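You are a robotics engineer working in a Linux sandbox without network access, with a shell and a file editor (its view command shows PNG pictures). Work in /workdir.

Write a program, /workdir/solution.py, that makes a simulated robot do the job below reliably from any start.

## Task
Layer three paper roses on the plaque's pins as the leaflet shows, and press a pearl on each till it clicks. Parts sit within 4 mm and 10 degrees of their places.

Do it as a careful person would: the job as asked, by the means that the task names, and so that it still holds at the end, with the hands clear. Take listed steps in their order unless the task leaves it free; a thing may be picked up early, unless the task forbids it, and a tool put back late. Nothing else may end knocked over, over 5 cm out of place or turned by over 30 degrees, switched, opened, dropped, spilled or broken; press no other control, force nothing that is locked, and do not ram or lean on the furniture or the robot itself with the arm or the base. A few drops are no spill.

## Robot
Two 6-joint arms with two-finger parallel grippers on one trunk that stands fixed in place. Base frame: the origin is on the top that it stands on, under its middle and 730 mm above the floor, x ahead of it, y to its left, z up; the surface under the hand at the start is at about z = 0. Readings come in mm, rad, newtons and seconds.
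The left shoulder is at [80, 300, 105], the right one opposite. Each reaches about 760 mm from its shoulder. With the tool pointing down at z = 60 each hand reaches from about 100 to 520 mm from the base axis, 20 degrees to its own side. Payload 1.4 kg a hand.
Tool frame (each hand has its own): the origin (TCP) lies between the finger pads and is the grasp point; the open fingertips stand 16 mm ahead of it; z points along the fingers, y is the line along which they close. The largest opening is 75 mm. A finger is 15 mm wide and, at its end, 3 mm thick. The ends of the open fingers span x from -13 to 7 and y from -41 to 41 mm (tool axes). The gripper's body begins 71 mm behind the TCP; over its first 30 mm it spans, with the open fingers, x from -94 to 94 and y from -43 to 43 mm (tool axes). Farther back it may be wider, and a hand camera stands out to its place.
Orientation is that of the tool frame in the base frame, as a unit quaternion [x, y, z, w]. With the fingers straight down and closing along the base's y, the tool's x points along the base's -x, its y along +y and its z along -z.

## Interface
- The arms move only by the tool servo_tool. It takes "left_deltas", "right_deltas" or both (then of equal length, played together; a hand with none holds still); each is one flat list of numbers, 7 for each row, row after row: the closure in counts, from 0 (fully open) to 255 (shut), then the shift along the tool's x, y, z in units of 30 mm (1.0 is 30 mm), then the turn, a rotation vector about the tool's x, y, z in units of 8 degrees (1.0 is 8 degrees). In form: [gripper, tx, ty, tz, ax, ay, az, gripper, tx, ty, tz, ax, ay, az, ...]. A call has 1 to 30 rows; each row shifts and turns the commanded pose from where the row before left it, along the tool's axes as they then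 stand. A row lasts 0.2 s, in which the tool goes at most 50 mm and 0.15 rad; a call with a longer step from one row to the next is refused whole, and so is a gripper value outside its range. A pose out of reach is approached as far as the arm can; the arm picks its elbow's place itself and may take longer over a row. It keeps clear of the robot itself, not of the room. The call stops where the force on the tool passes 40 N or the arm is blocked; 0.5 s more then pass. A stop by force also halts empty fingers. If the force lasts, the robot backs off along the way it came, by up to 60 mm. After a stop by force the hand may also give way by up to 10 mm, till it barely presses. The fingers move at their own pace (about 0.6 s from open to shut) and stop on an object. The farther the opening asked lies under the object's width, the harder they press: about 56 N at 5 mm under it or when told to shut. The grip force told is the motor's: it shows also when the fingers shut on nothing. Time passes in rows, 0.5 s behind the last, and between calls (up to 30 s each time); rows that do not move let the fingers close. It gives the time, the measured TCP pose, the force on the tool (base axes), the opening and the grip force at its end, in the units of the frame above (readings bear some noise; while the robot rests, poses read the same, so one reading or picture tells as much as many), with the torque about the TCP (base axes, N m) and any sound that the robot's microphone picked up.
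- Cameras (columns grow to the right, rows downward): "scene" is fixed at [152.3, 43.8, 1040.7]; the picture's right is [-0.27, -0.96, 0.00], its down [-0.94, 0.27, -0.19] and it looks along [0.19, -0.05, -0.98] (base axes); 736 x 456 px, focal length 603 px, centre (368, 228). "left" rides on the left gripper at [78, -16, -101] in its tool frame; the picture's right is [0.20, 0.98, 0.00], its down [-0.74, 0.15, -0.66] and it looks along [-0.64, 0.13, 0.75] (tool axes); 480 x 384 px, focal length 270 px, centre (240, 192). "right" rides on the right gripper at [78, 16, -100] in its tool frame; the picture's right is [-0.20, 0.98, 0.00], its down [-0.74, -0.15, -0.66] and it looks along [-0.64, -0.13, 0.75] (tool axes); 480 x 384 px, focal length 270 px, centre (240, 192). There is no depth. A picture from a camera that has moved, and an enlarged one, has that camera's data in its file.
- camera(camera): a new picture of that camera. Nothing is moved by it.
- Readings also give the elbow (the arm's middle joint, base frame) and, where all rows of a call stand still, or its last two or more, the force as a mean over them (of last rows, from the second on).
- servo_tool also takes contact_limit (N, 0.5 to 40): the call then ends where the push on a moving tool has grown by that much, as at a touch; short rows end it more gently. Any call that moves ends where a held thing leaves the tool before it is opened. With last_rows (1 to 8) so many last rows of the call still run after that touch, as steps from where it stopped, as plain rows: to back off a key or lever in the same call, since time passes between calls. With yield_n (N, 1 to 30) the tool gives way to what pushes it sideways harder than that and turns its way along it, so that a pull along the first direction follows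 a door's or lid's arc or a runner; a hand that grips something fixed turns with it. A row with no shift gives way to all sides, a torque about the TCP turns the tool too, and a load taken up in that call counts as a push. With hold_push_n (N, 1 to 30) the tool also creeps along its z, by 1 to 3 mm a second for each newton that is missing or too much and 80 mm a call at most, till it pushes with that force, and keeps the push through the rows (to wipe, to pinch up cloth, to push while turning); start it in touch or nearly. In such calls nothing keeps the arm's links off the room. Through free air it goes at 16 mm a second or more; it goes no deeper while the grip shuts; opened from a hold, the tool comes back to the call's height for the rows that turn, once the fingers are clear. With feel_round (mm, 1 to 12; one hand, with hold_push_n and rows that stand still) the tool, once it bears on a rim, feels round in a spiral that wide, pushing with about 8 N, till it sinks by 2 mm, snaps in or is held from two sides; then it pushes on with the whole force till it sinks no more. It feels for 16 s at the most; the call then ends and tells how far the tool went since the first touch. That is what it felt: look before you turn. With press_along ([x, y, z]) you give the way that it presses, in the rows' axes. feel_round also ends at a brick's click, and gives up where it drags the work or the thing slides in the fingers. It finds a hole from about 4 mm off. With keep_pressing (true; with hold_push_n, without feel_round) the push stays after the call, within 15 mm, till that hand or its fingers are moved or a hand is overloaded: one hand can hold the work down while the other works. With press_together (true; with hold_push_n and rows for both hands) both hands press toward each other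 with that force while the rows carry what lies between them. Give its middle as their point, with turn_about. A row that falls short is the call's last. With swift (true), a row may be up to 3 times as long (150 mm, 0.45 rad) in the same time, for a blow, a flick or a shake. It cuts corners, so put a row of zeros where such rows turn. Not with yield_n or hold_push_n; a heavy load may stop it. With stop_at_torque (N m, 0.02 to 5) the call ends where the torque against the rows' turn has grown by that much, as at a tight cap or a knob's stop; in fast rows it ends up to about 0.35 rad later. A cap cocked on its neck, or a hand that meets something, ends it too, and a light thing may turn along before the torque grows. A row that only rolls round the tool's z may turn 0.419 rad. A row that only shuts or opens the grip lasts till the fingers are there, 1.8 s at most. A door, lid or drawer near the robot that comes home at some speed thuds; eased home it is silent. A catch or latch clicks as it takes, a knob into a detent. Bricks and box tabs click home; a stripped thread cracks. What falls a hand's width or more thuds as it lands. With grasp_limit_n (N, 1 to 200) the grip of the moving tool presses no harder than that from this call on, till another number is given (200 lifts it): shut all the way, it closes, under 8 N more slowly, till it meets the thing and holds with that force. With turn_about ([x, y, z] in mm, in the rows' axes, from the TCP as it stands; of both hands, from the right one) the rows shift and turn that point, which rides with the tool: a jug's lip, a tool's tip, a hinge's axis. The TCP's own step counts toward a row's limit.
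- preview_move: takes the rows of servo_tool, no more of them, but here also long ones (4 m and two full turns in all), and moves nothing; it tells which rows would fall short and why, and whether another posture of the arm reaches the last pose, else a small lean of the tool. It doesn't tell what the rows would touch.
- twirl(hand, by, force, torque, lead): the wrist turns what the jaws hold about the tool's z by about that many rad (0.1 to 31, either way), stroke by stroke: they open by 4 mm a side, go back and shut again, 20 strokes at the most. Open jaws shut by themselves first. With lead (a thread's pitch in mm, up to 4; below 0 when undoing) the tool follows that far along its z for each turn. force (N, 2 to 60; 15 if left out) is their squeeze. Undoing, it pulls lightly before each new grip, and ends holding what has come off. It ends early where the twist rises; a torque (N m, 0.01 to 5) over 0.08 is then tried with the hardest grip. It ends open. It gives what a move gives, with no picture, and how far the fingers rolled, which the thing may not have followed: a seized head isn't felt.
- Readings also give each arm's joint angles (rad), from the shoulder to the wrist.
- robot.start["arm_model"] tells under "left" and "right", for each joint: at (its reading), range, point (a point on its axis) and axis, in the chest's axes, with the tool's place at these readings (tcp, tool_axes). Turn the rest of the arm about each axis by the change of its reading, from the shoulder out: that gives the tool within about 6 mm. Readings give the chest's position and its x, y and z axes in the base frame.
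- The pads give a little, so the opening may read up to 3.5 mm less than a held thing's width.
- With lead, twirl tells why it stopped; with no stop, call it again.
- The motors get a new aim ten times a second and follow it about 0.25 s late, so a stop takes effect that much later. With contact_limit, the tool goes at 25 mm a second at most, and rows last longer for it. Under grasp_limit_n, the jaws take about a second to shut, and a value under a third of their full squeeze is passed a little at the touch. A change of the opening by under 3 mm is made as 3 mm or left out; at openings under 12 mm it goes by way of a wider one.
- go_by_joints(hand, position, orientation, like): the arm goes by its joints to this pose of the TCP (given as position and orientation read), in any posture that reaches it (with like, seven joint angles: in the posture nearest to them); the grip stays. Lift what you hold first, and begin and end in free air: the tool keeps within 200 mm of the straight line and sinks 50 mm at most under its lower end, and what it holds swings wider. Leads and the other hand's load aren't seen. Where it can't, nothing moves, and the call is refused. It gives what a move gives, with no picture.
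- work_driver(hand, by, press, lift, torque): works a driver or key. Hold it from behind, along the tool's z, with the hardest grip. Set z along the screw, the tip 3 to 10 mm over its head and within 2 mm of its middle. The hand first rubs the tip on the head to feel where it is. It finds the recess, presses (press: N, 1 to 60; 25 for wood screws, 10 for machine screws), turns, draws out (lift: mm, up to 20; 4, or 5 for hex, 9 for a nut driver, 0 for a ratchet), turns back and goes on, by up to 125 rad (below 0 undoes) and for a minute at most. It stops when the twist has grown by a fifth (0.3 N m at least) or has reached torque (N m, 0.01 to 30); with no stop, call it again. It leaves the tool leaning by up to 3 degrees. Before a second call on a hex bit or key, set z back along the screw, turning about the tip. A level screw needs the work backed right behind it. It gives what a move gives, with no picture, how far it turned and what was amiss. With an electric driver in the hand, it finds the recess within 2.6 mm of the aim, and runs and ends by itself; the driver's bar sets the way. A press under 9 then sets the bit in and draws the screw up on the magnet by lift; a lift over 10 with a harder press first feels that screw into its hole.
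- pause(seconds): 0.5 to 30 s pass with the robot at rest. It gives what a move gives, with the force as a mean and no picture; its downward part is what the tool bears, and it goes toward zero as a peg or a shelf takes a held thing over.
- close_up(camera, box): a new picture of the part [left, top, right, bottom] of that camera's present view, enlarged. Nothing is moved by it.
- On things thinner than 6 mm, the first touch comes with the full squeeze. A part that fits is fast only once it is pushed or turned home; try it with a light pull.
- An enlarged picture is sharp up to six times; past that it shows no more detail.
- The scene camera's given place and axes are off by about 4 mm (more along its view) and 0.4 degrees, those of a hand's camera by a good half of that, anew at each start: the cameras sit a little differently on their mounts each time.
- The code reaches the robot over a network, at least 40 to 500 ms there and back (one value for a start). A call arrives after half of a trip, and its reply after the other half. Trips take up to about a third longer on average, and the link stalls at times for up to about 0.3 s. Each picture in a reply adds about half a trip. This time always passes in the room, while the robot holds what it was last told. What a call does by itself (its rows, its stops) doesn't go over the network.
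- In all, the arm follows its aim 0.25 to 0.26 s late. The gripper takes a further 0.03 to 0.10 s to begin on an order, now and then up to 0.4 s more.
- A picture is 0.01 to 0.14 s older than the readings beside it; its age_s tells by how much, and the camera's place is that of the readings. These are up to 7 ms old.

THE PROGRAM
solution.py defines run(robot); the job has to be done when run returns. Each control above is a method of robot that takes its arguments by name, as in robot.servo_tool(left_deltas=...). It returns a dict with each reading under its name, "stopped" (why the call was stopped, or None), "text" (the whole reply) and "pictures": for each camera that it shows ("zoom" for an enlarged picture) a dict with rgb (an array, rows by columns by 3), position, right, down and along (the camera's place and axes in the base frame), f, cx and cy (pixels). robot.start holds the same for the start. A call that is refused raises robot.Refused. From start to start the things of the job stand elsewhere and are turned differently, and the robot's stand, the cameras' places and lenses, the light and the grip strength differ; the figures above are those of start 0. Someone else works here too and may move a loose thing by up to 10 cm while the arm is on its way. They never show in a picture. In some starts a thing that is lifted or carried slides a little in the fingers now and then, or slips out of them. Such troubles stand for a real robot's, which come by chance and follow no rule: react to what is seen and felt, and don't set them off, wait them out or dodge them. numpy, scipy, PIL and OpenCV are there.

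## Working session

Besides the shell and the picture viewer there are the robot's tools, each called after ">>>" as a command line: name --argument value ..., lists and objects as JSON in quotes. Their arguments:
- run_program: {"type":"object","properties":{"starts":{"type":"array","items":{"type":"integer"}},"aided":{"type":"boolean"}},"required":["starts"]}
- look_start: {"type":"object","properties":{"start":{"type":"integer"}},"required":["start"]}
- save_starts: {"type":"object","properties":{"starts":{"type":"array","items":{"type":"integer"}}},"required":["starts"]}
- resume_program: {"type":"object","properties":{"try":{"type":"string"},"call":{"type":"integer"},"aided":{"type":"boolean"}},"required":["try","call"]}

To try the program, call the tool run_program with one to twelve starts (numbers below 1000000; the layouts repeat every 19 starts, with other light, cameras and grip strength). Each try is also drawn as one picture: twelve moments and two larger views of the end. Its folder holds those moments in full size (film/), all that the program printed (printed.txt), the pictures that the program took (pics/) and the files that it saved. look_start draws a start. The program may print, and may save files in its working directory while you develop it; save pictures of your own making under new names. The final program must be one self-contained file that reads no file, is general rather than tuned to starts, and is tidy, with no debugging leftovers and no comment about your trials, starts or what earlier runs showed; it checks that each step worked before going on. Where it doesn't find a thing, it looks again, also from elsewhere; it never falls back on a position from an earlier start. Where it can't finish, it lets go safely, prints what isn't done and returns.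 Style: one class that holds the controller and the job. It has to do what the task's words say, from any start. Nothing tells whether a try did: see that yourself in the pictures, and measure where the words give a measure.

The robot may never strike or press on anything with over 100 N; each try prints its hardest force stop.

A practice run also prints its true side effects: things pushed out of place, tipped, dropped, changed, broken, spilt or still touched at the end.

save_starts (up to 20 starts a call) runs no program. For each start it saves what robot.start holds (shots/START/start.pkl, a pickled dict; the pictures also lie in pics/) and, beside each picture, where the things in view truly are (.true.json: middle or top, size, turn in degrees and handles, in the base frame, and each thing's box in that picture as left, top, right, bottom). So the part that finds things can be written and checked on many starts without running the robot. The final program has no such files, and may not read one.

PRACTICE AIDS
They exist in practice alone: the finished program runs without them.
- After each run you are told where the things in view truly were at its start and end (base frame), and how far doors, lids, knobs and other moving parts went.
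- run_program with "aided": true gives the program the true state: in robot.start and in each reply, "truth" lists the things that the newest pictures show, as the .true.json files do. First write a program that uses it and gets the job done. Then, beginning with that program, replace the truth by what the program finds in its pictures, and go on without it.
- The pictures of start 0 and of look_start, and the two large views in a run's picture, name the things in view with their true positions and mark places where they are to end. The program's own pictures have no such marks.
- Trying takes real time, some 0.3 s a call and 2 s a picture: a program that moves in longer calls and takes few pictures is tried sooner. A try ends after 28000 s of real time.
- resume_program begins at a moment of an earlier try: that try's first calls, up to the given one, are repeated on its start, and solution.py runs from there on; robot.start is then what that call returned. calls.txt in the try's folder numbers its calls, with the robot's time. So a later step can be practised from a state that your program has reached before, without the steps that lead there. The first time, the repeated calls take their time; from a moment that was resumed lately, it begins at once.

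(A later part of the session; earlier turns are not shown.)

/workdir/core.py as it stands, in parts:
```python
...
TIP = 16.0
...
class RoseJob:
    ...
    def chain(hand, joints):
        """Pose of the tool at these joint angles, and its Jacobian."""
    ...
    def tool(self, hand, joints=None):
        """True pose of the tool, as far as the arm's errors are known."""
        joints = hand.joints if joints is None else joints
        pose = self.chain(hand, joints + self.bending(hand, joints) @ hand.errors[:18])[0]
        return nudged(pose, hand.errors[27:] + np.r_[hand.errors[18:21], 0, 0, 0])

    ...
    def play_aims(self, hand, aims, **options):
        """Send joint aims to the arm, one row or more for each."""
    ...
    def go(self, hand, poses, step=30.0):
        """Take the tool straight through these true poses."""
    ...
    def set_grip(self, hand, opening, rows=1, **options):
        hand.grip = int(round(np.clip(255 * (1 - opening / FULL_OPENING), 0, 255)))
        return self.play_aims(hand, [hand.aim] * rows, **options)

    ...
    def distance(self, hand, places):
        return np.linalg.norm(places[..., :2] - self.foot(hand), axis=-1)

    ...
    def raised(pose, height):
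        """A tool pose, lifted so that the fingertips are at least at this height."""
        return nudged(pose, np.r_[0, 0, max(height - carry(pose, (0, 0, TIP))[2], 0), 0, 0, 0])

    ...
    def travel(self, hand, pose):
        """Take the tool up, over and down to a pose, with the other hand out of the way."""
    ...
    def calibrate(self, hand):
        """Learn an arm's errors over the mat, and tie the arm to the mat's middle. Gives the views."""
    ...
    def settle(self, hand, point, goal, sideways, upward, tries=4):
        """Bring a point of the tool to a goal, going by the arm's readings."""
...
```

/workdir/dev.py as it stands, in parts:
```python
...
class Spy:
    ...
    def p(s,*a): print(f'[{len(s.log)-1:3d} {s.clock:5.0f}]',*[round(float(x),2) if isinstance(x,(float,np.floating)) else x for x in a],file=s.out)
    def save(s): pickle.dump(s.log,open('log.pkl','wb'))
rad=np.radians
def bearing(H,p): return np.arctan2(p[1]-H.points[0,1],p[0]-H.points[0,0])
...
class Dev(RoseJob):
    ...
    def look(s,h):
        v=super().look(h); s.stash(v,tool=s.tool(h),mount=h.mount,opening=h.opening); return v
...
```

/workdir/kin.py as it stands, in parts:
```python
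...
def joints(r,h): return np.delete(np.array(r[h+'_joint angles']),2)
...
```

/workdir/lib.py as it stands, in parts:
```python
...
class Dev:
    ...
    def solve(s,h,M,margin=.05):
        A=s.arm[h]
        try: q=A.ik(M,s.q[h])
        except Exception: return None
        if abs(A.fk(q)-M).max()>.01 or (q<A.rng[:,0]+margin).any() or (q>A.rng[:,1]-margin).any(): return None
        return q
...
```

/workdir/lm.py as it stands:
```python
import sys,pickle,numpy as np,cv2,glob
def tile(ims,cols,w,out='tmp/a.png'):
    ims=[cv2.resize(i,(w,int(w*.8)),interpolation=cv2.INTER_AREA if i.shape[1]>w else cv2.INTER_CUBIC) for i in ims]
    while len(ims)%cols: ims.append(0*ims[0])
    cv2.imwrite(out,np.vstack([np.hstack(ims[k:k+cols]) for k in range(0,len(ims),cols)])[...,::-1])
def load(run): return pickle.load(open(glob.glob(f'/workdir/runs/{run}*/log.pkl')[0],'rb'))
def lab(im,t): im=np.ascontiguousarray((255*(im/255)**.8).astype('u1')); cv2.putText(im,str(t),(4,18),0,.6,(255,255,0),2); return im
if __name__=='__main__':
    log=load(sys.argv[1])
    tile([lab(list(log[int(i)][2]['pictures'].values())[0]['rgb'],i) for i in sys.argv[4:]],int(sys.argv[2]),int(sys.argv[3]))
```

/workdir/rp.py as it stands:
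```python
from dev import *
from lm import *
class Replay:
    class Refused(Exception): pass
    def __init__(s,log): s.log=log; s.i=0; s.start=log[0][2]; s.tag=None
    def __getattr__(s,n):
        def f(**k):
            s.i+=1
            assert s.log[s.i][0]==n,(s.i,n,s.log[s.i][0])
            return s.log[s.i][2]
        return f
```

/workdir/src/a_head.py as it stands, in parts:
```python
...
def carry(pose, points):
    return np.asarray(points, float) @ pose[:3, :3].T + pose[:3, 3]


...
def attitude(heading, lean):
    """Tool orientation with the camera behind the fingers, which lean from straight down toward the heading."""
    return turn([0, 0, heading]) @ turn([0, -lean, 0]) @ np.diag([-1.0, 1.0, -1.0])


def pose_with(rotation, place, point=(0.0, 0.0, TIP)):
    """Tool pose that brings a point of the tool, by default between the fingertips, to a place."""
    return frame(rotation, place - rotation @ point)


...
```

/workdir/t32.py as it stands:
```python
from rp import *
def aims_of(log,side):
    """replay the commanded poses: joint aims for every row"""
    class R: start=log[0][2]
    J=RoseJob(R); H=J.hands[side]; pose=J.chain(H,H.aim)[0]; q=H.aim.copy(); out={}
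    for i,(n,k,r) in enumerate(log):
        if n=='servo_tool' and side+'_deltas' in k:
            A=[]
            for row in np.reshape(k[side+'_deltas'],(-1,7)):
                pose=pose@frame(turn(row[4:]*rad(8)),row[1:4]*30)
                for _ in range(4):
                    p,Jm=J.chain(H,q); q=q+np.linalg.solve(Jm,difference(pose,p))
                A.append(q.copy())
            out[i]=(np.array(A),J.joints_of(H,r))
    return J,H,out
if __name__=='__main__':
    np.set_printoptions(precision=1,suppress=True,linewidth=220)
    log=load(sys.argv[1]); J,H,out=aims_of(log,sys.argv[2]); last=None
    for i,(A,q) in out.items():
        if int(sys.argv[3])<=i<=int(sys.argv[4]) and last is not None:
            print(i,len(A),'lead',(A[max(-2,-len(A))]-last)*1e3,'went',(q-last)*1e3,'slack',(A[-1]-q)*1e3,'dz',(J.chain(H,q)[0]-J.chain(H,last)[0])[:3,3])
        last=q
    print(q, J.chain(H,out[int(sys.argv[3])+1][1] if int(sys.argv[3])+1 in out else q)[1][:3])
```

View /workdir/tmp/a.png

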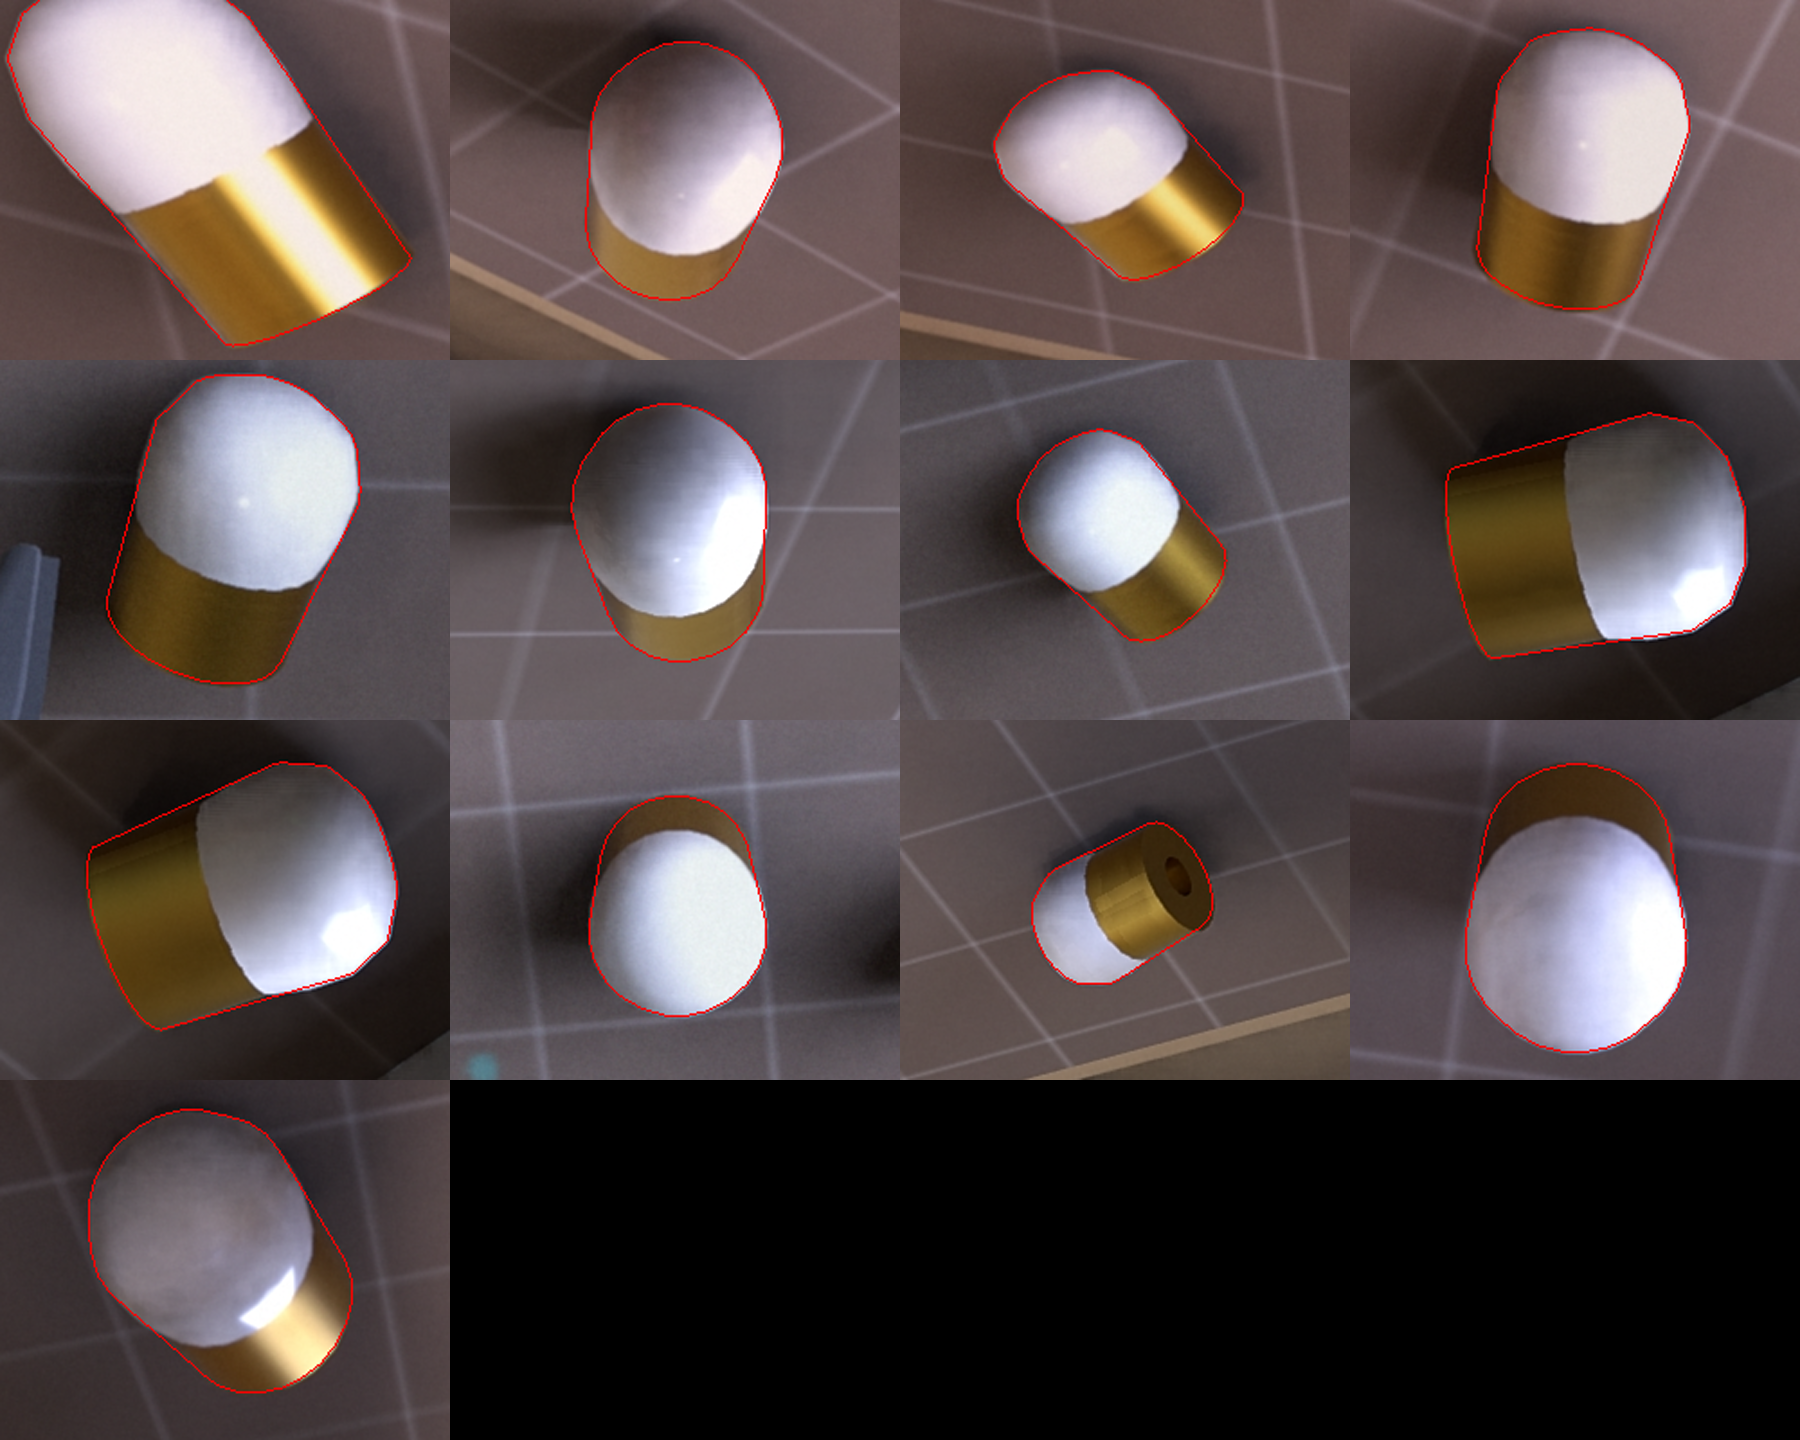

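```bash
cd /workdir; python - <<'E'
from rp import *
import json
log=load('011_start14'); o=[]
z=[i for i,l in enumerate(log) if l[0]=='close_up']
for k,i in enumerate(z):
    if k%6>=1: o.append(lab(log[i][2]['pictures']['zoom']['rgb'],i))
tile(o,5,380)
for st in range(19):
    T=json.load(open(f'shots/{st}/pics/000_scene.true.json'))['things']
    print(st,[(t['name'].split()[0],t['tilt']) for t in T if t.get('tilt',0)>3 and not ('pearl' in t['name'] and 85<t['tilt']<95)])
E
```

```text
0 [('large', 5), ('medium', 51)]
1 []
2 [('large', 33)]
3 []
4 []
5 [('medium', 45)]
6 []
7 [('medium', 48)]
8 [('medium', 13)]
9 [('large', 39)]
10 [('pearl', 123)]
11 [('medium', 36), ('small', 64)]
12 [('green', 26), ('green', 24)]
13 []
14 []
15 []
16 []
17 [('medium', 36)]
18 [('green', 28), ('green', 6), ('large', 36), ('medium', 14)]
```

View /workdir/tmp/a.png

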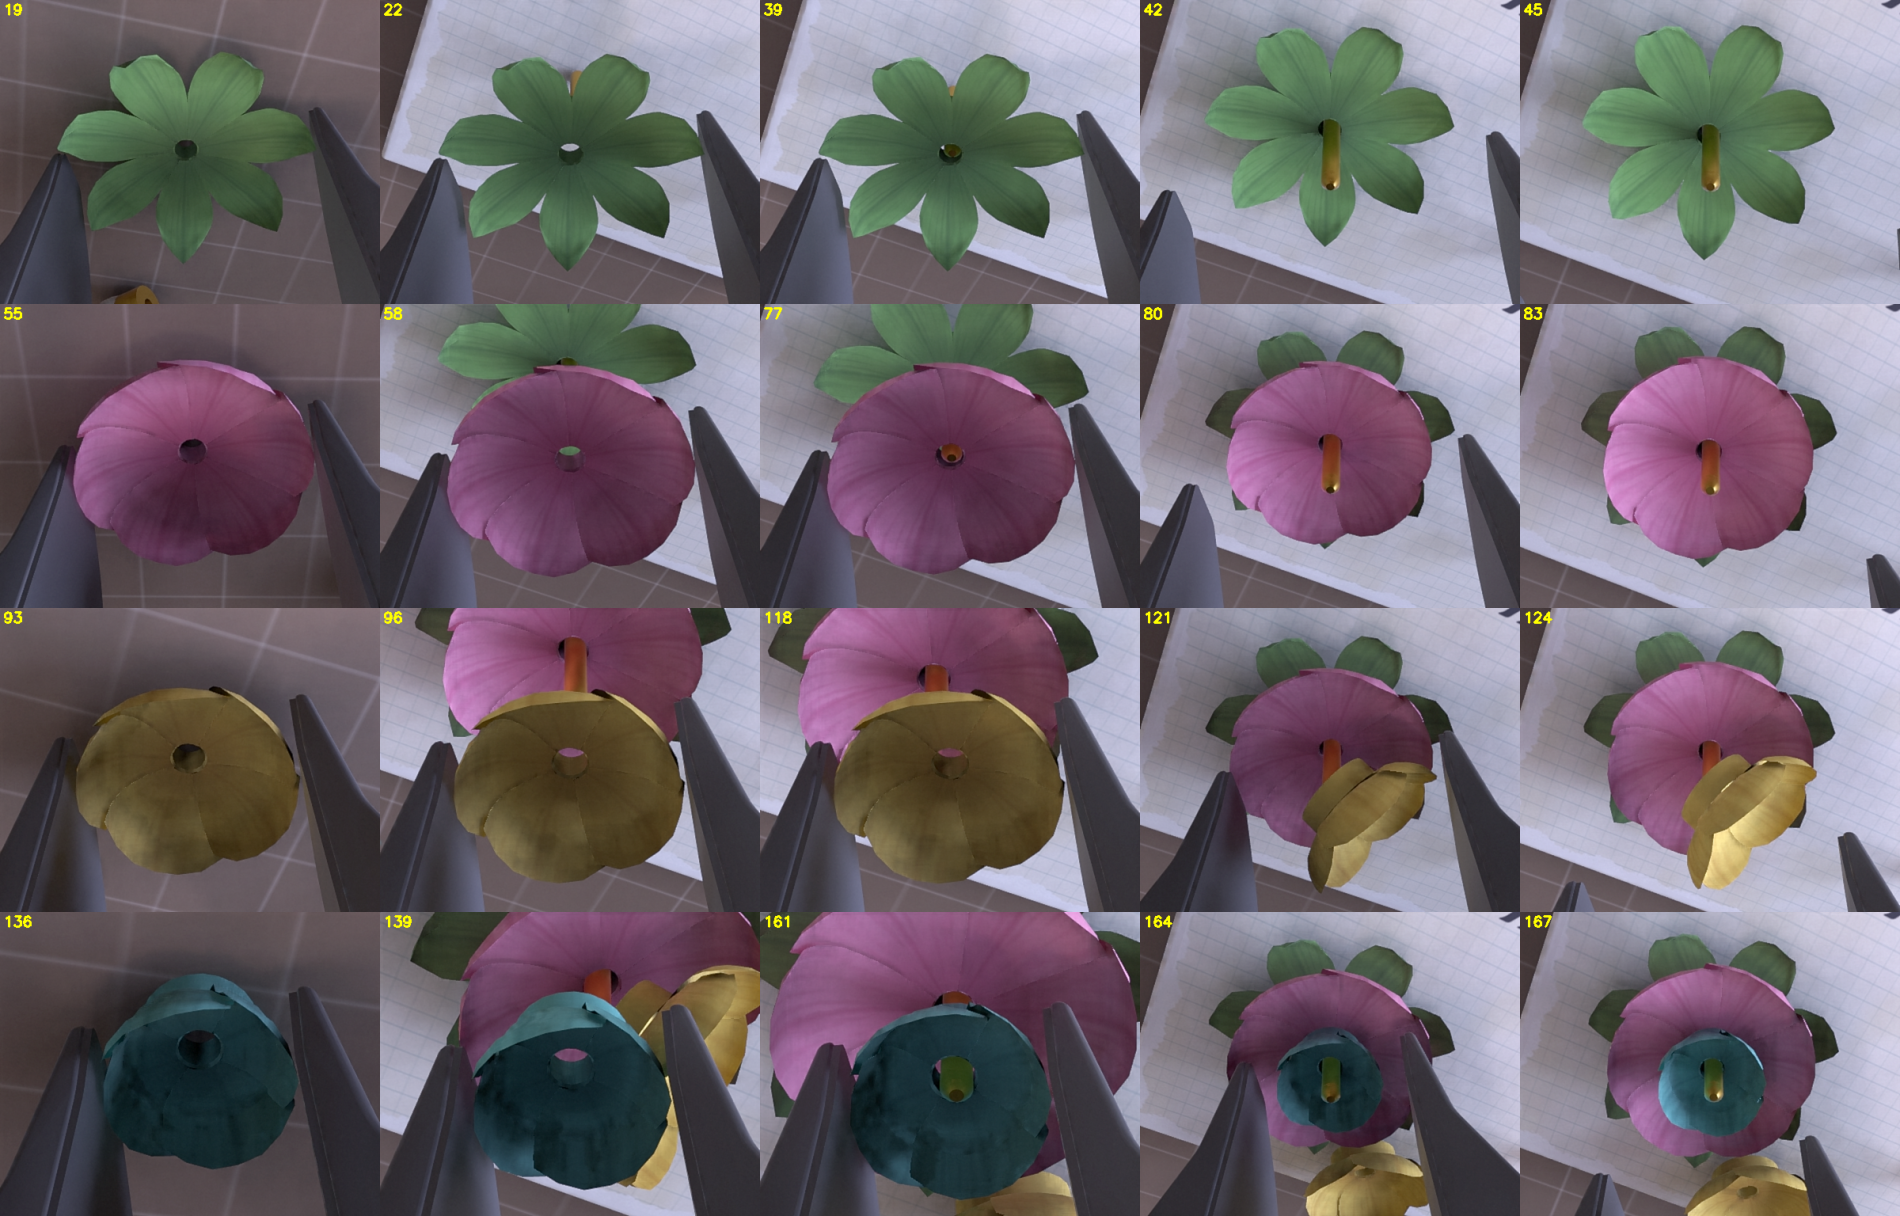

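```bash
cd /workdir; cat > t36.py <<'E'
from t32 import *
np.set_printoptions(precision=2,suppress=True,linewidth=220)
X=[];Y=[]
for run,side,a,b in (('014_start11','left',152,162),('014_start11','left',259,269),('014_start0','left',158,168),('014_start18','right',170,180)):
    log=load(run); J,H,out=aims_of(log,side)
    for i,(A,q) in out.items():
        if a<=i<=b:
            r=log[i][2]; Jm=J.chain(H,q)[1]; tau=-(Jm[:3].T@r[side+'_mean force']/1000+Jm[3:].T@r[side+'_moment'])
            X.append((A[-1]-q)); Y.append(tau)
            if i%2==0: print(i,(A[-1]-q)*1e3,tau,r[side+'_mean force'],r[side+'_moment'])
X=np.array(X);Y=np.array(Y)
for j in range(6): print(j,np.polyfit(X[:33,j],Y[:33,j],1),np.corrcoef(X[:33,j],Y[:33,j])[0,1])
E
python t36.py
```

```text
152 [ -1.22   7.79   9.89 -16.91   1.41  -1.56] [-0.1   0.56  0.51 -0.01  0.07  0.01] [0.44, -0.47, 2.01] [-0.01, 0.06, -0.02]
154 [ -1.95  10.44  28.39 -37.81   1.8   -1.67] [ 0.    1.7   2.03  0.5  -0.    0.04] [3.23, -1.4, 5.53] [-0.01, 0.05, -0.02]
156 [ -1.39  14.18  42.26 -54.48  -0.51  -1.57] [-0.14  3.32  3.8   0.87  0.02  0.05] [5.45, -2.83, 10.72] [0.0, 0.03, -0.04]
158 [ -0.67  27.71  48.79 -65.26  -0.35  -1.61] [-0.13  4.    4.46  0.92  0.01  0.02] [6.08, -3.18, 13.04] [0.02, 0.05, -0.01]
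160 [ -0.66  39.11  57.37 -77.7   -0.36  -1.62] [-0.02  4.93  4.77  0.5  -0.02 -0.04] [4.88, -2.47, 16.26] [0.0, 0.02, 0.05]
162 [ -0.52  53.73  62.42 -88.06  -0.44  -1.6 ] [-0.1   5.56  5.1   0.3  -0.03 -0.02] [4.24, -2.33, 18.47] [0.02, -0.01, 0.02]
260 [ -5.74  -9.73  24.06 -17.92  -2.44   0.64] [-0.13  1.24  2.02  1.3   0.01 -0.  ] [4.36, -4.67, 3.19] [0.09, 0.05, 0.01]
262 [ -5.54  -6.86  38.64 -33.87  -2.52  -1.33] [-0.13  3.16  4.14  2.25  0.03  0.02] [7.81, -7.98, 8.01] [0.07, 0.07, 0.01]
264 [ -5.53   8.02  38.53 -36.01  -2.52  -1.34] [-0.17  3.55  4.04  1.82  0.02  0.06] [6.57, -6.75, 9.16] [0.07, 0.07, -0.04]
266 [ -5.54  17.2   44.52 -40.48  -2.52  -1.35] [-0.14  4.34  4.53  1.74 -0.03  0.05] [6.6, -6.72, 11.31] [0.12, 0.06, -0.03]
268 [ -5.67  26.69  53.52 -49.81  -2.46  -1.36] [-0.12  4.9   4.69  1.48 -0.03  0.02] [5.91, -6.11, 12.89] [0.13, 0.07, 0.0]
158 [  2.89  16.28   8.18 -12.31   1.53   0.9 ] [ 0.04  1.26  1.44  0.32 -0.03  0.  ] [1.82, -1.02, 4.16] [0.07, 0.06, 0.0]
160 [  1.9   20.14   7.89 -10.42  -3.98   1.03] [ 0.16  2.42  3.01  0.94 -0.04 -0.05] [4.29, -2.31, 7.52] [0.04, 0.07, 0.05]
162 [  0.83  22.21  24.73 -28.58  -5.44   0.89] [ 0.14  2.54  2.86  0.75 -0.07 -0.  ] [3.49, -1.74, 7.81] [0.03, 0.01, 0.01]
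164 [  0.52  25.18  39.73 -45.74  -7.28   0.84] [ 0.02  3.64  3.91  0.95  0.04 -0.01] [4.1, -2.51, 11.07] [-0.03, 0.0, 0.0]
166 [  0.4   35.45  49.46 -58.33  -7.22   0.83] [ 0.14  4.53  4.46  0.77 -0.12  0.02] [3.88, -1.96, 14.05] [0.07, -0.04, 0.0]
168 [  1.27  48.72  54.38 -65.99  -7.67   0.95] [ 0.07  5.14  4.7   0.52  0.01 -0.05] [2.93, -1.73, 16.23] [0.01, 0.03, 0.04]
170 [  1.61  -7.86  20.71 -14.38  -2.82  -1.92] [ 0.23  1.31  1.69  1.55 -0.   -0.05] [4.44, 5.19, 2.63] [-0.03, 0.07, -0.04]
172 [  0.75   6.6   15.87 -11.56  -2.51  -2.  ] [-0.08  3.63  3.8   2.71  0.07 -0.09] [7.09, 9.77, 7.55] [-0.12, 0.04, -0.03]
174 [  0.15  11.85  31.98 -20.65  -2.3   -2.05] [-0.08  4.32  4.27  2.7   0.04 -0.06] [6.98, 9.55, 9.03] [-0.11, -0.01, -0.01]
176 [  0.7   20.04  42.87 -24.23  -2.51  -2.  ] [-0.05  4.99  4.59  2.46  0.04 -0.08] [6.44, 8.8, 10.68] [-0.14, 0.01, -0.03]
178 [  0.44  34.06  41.7  -15.53  -4.41  -2.03] [-0.05  5.29  4.82  2.3   0.02 -0.06] [6.34, 8.6, 11.71] [-0.28, 0.09, -0.01]
180 [  0.52  41.07  56.19 -16.67  -4.43  -2.02] [-0.08  6.2   5.24  2.08  0.09 -0.06] [5.53, 7.57, 13.73] [-0.21, 0.11, 0.0]
0 [27.05  0.  ] 0.664473381068761
1 [62.36  2.1 ] 0.7400518905111814
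2 [76.06  0.76] 0.9137228086117366
3 [4.73 1.22] 0.15943866414107621
4 [ 4.1 -0. ] 0.29053687538566236
5 [-8.99  0.01] -0.3321750224329547
```

```bash
cd /workdir; cat > solution.py <<'E'
import sys; sys.path.insert(0,'/workdir')
from dev import *
def run(robot):
    S=Spy(robot); J=Dev(S); S.budget=200; p=S.p
    try: body(S,J,p)
    except BaseException:
        import traceback; p(traceback.format_exc())
    finally: S.save()
def body(S,J,p):
    np.set_printoptions(precision=1,suppress=True,linewidth=220)
    H=J.hands['left']; V=J.calibrate(H); J.plaque=np.r_[J.mat-[50,0],0]; J.set_grip(H,0,5,grasp_limit_n=20)
    for P in ((J.plaque[0]-15,J.plaque[1]+90),(J.plaque[0]+15,J.plaque[1]-36)):
        for mode in ('cart','jt','j1'):
            J.travel(H,pose_with(attitude(J.bearing(H,np.array(P)),rad(3)),np.r_[P,26])); J.look(H); J.settle(H,(0,0,TIP),np.r_[P,23.5],2,1)
            a0=H.aim.copy(); Jm=J.chain(H,H.joints)[1]; X0=carry(J.tool(H),(0,0,TIP))
            d=dict(cart=np.linalg.solve(Jm,[0,0,-1,0,0,0]),jt=-Jm[2]/(Jm[2]@Jm[2]),j1=-np.eye(6)[1]/Jm[2,1])[mode]
            p(mode,'r',J.distance(H,np.array(P)),'bearing',np.degrees(J.bearing(H,np.array(P))),d*1e3,X0)
            for k in range(1,6):
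                q=H.joints.copy(); r=J.play_aims(H,[a0+d*7*k]*4); p('  ',7*k,carry(J.tool(H),(0,0,TIP))-X0,r['left_mean force'],r['left_moment'],'lead',(H.aim-H.joints)*1000,'went',(H.joints-q)*1e3)
            J.play_aims(H,[a0]*2); J.go(H,[J.raised(J.tool(H),50)])
E
```

```text
(no output)
```

>>> run_program --starts '[18]'

```text
start 18: the program ran to its end; ended at 143 s after 81 calls; force stops 0; side effects: none; picture: runs/016_start18/film.png
truly, at the start (base frame, mm): green leaf layer middle [441.0, 389.0, 12.0], turned -169.0 degrees; green leaf layer middle [201.0, -94.0, 8.0], turned -69.0 degrees; green leaf layer middle [476.0, -133.0, 16.0], turned 80.0 degrees; large pink petal layer middle [446.0, -262.0, 16.0], turned 86.0 degrees; large yellow petal layer middle [212.0, 330.0, 12.0], turned -108.0 degrees; large teal petal layer middle [496.0, 223.0, 16.0], turned -36.0 degrees; medium pink petal layer middle [374.0, 228.0, 16.0], turned 109.0 degrees; medium yellow petal layer middle [210.0, 70.0, 9.0], turned 69.0 degrees; medium teal petal layer middle [234.0, 159.0, 16.0], turned 43.0 degrees; small pink petal layer middle [526.0, 159.0, 16.0], turned -178.0 degrees; small yellow petal layer middle [482.0, 119.0, 16.0], turned -49.0 degrees; pearl cap middle [503.0, 12.0, 16.0], turned 104.0 degrees; pearl cap middle [425.0, 145.0, 16.0], turned 78.0 degrees; pearl cap middle [555.0, -20.0, 9.0], turned -5.0 degrees; wooden heart middle [499.0, -460.0, 9.0], turned -75.0 degrees; teal t-shirt middle [338.0, -500.0, 33.0], its own corners (two of the hem, then the upper outer ends) [[259.0, -447.0, 2.0], [434.0, -427.0, 5.0], [405.0, -495.0, 1.0], [316.0, -503.0, 1.0]], the middle of its top edge [402.0, -517.0, 2.0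], 18% lying open
truly, at the end (base frame, mm): green leaf layer middle [441.0, 390.0, 12.0], turned -169.0 degrees; green leaf layer middle [201.0, -94.0, 8.0], turned -69.0 degrees; green leaf layer middle [476.0, -133.0, 16.0], turned 80.0 degrees; large pink petal layer middle [446.0, -262.0, 16.0], turned 86.0 degrees; large yellow petal layer middle [210.0, 330.0, 11.0], turned -109.0 degrees; medium pink petal layer middle [374.0, 228.0, 16.0], turned 109.0 degrees; medium yellow petal layer middle [209.0, 70.0, 9.0], turned 70.0 degrees; medium teal petal layer middle [234.0, 159.0, 16.0], turned 43.0 degrees; small teal petal layer middle [497.0, -207.0, 16.0], turned -41.0 degrees; pearl cap middle [500.0, 11.0, 16.0], turned -172.0 degrees; pearl cap middle [422.0, 146.0, 16.0], turned 161.0 degrees; pearl cap middle [555.0, -20.0, 9.0], turned -5.0 degrees; wall plaque middle [330.0, 0.0, 31.0], turned -90.0 degrees; brown project board middle [380.0, 0.0, 5.0], turned -90.0 degrees; teal t-shirt middle [338.0, -500.0, 33.0], its own corners (two of the hem, then the upper outer ends) [[259.0, -447.0, 2.0], [434.0, -427.0, 5.0], [405.0, -495.0, 1.0], [316.0, -503.0, 1.0]], the middle of its top edge [402.0, -517.0, 2.0], 18% lying open; rose leaflet middle [665.0, 0.0, 133.0], turned -90.0 degrees
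```

```bash
cd /workdir; cat runs/016_start*/out.txt
```

```text
[ 19    44] cart r 336.98 bearing -38.99 [-0.   1.   2.7 -3.7  0.  -0. ] [324.6  79.8  24. ]
[ 20    45]    7 [ 2.4 -2.1 -0.7] [0.86, -0.71, 2.12] [0.07, 0.07, 0.01] lead [ -1.    6.5  17.2 -15.6  -0.   -0.8] went [  0.3   0.4   0.7 -13.5  -0.1   0. ]
[ 21    47]    14 [ 2.4 -2.5 -1.8] [2.72, -2.24, 7.36] [0.04, 0.1, -0.02] lead [ -1.9  13.2  31.5 -34.8   0.4  -0.9] went [ 0.8  0.1  4.5 -6.6 -0.4  0.1]
[ 22    48]    21 [ 2.6 -2.3 -2.1] [4.95, -3.9, 11.83] [0.11, 0.11, 0.02] lead [ -1.4  24.4  43.7 -53.4   0.2  -0.9] went [-0.5 -4.3  6.7 -7.1  0.2 -0.1]
[ 23    50]    28 [ 2.3 -2.1 -2.2] [4.33, -3.97, 14.81] [0.11, 0.07, -0.01] lead [ -1.4  37.6  53.5 -70.8   0.2  -0.9] went [ 0.1 -6.4  9.1 -8.3 -0.   0. ]
[ 24    52]    35 [ 2.3 -2.2 -2.4] [3.26, -3.3, 17.98] [0.06, 0.11, 0.01] lead [ -1.7  53.8  59.2 -82.8   0.3  -0.9] went [  0.3  -9.3  13.1 -13.7  -0.1   0. ]
[ 30    60] jt r 336.84 bearing -39.0 [ 0.   2.2  1.5 -0.3 -0.   0. ] [325.1  80.   23.6]
[ 31    62]    7 [-0.   0.4 -0.4] [1.66, -1.38, 2.44] [0.03, 0.01, 0.02] lead [ 0.9 13.   9.6 -4.3  0.5 -0.2] went [-1.2  0.2  1.4 -0.7 -0.4  0.1]
[ 32    64]    14 [-1.1  1.3 -1.8] [-0.13, -0.39, 4.4] [0.07, 0.04, 0.01] lead [ 0.9 26.9 15.8 -6.   0.4 -0.1] went [ 0.   1.7  4.  -0.3 -0.   0. ]
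[ 33    65]    21 [-1.2  1.3 -2.1] [0.09, -0.6, 8.32] [0.07, 0.02, -0.01] lead [ 0.7 41.2 26.3 -8.3  0.3 -0.1] went [ 0.1  1.3 -0.3  0.3 -0.1  0. ]
[ 34    67]    28 [-1.8  0.9 -2.1] [0.61, -1.0, 11.89] [-0.03, 0.02, -0.01] lead [ -1.2  56.9  36.1 -10.8   0.2  -0.1] went [ 1.9 -0.2  0.4  0.6  0.1 -0. ]
[ 35    68]    35 [-2.2  0.8 -2.4] [0.57, -0.03, 15.71] [-0.09, -0.04, -0.01] lead [ -3.2  71.6  46.1 -13.1  -1.9  -0.1] went [2.  0.9 0.3 0.4 2.  0. ]
[ 41    78] j1 r 336.78 bearing -39.0 [0.  3.2 0.  0.  0.  0. ] [325.2  79.6  24.2]
[ 42    79]    7 [ 0.1  0.1 -0.3] [-1.28, 0.75, 1.74] [0.04, 0.02, -0.04] lead [ 0.7 21.7 -0.6 -1.3  1.2  0.3] went [-0.7  0.7  0.2 -0.4 -0.7 -0.1]
[ 43    81]    14 [-0.6  0.3 -2.4] [-4.6, 4.15, 4.24] [-0.07, -0.08, 0.02] lead [-0.2 35.2  2.4 -4.8  0.7  0.2] went [ 0.9  9.1 -3.1  3.5  0.6  0.1]
[ 44    82]    21 [-0.4  0.3 -2.7] [-4.84, 4.08, 7.96] [-0.06, -0.07, -0.01] lead [ 0.2 55.3  4.6 -6.4  0.4  0.2] went [-0.5  2.5 -2.2  1.6  0.2 -0.1]
[ 45    84]    28 [-0.7  0.  -3. ] [-4.23, 3.37, 11.15] [-0.09, -0.02, -0.01] lead [ -1.1  62.5  23.2 -25.4   0.1   0.3] went [  1.4  15.4 -18.6  18.9   0.3  -0.1]
[ 46    86]    35 [-0.9 -0.1 -3.4] [-3.51, 3.08, 15.07] [-0.07, -0.02, 0.0] lead [ -1.4  76.5  32.8 -35.    0.3   0.3] went [ 0.3  8.6 -9.6  9.6 -0.2  0. ]
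[ 53    99] cart r 446.32 bearing -49.19 [ 0.  -0.3  4.5 -4.2  0.   0. ] [355.2 -46.2  24. ]
[ 54   100]    7 [-0.2 -0.2 -1.4] [4.19, -5.02, 3.91] [0.03, 0.06, 0.0] lead [ -0.7  -2.   22.8 -22.8   0.9  -0.7] went [ 0.3 -1.2  7.8 -7.2 -0.1  1. ]
[ 55   102]    14 [-0.2  0.  -1.6] [7.69, -9.59, 8.55] [0.05, 0.06, 0.01] lead [ -0.3   6.2  35.5 -37.8   0.7  -0.6] went [ -0.4 -10.3  19.  -14.5   0.1  -0. ]
[ 56   104]    21 [ 0.4  0.1 -1.9] [7.42, -8.63, 10.29] [0.09, 0.06, 0.0] lead [  1.   19.1  40.1 -44.4   1.   -0.7] went [ -1.3 -15.   27.2 -23.   -0.3   0.1]
[ 57   105]    28 [-0.1 -0.1 -2.1] [6.51, -7.69, 12.33] [0.08, 0.1, 0.02] lead [ -0.2  30.7  47.1 -54.4   0.7  -0.6] went [  1.2 -13.8  24.7 -19.5   0.3  -0.1]
[ 58   107]    35 [-0.3 -0.3 -2.6] [5.49, -7.13, 14.02] [0.1, 0.07, -0.01] lead [ -0.5  44.4  49.4 -59.4   0.8  -0.7] went [  0.3 -15.9  29.4 -24.6  -0.1   0. ]
[ 65   118] jt r 446.34 bearing -49.19 [ 0.   1.9  1.  -0.2 -0.   0. ] [354.8 -46.9  24.4]
[ 66   119]    7 [ 0.1  0.3 -0.3] [-0.59, 0.77, 1.3] [0.02, 0.03, -0.01] lead [-0.4 15.2  3.7  1.1  2.1  0.4] went [-0.4  0.5  0.4  0.1  0.2 -1. ]
[ 67   121]    14 [ 0.   0.8 -2.4] [-3.03, 3.63, 2.11] [-0.03, -0.05, -0.02] lead [ 0.1 22.9 11.2 -0.8  1.8  0.4] went [-0.5  5.4 -0.7  0.8  0.2 -0.1]
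[ 68   122]    21 [ 0.1  1.  -2.8] [1.73, -1.75, 6.27] [0.04, 0.06, -0.02] lead [ 0.9 36.3 15.8 -0.2  2.2  0.3] went [-0.7 -0.3  2.1 -1.7 -0.5  0.1]
[ 69   124]    28 [-0.2  0.9 -2.9] [1.29, -1.56, 8.47] [0.05, 0.04, 0.01] lead [ 0.3 49.2 22.3 -1.6  2.3  0.3] went [ 0.6  0.1  0.2  0.2 -0.2  0.1]
[ 70   126]    35 [-0.1  1.2 -3.3] [2.17, -2.73, 11.13] [0.03, 0.05, 0.02] lead [ 0.8 61.9 28.1 -2.4  2.   0.4] went [-0.5  0.4  1.  -0.3  0.2 -0.1]
[ 74   131] j1 r 446.31 bearing -49.19 [0.  2.4 0.  0.  0.  0. ] [354.3 -44.4  22.8]
[ 75   133]    7 [ 0.5 -0.6 -0.2] [0.27, -0.14, 0.63] [0.05, -0.05, 0.0] lead [ 1.5  7.6  1.2 -1.5  1.6  0.1] went [ -0.    7.1 -12.    6.3   0.6   1.8]
[ 76   135]    14 [ 0.6 -0.1 -0.6] [0.3, -1.18, 2.4] [0.05, 0.02, 0.01] lead [ 2.1 24.3 -0.4 -1.   1.3  0.2] went [-0.6  0.1  1.6 -0.5  0.2 -0.1]
[ 77   136]    21 [ 0.1 -0.3 -1.2] [-5.38, 6.3, 1.99] [-0.06, -0.06, -0.01] lead [ 0.9 38.3  2.1 -3.2  1.   0.3] went [ 1.2  2.8 -2.6  2.2  0.3 -0.1]
[ 78   138]    28 [ 0.3 -0.2 -1.5] [-8.04, 9.11, 3.68] [-0.04, -0.12, 0.01] lead [ 1.7 53.1  4.4 -4.5  1.5  0.2] went [-0.8  1.9 -2.2  1.3 -0.5  0.1]
[ 79   140]    35 [-0.2 -0.5 -1.8] [-7.4, 8.61, 5.81] [-0.05, -0.05, -0.01] lead [ 0.3 68.5  5.4 -5.6  1.2 -0.8] went [ 1.3  1.4 -1.   1.2  0.3  0.9]
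```

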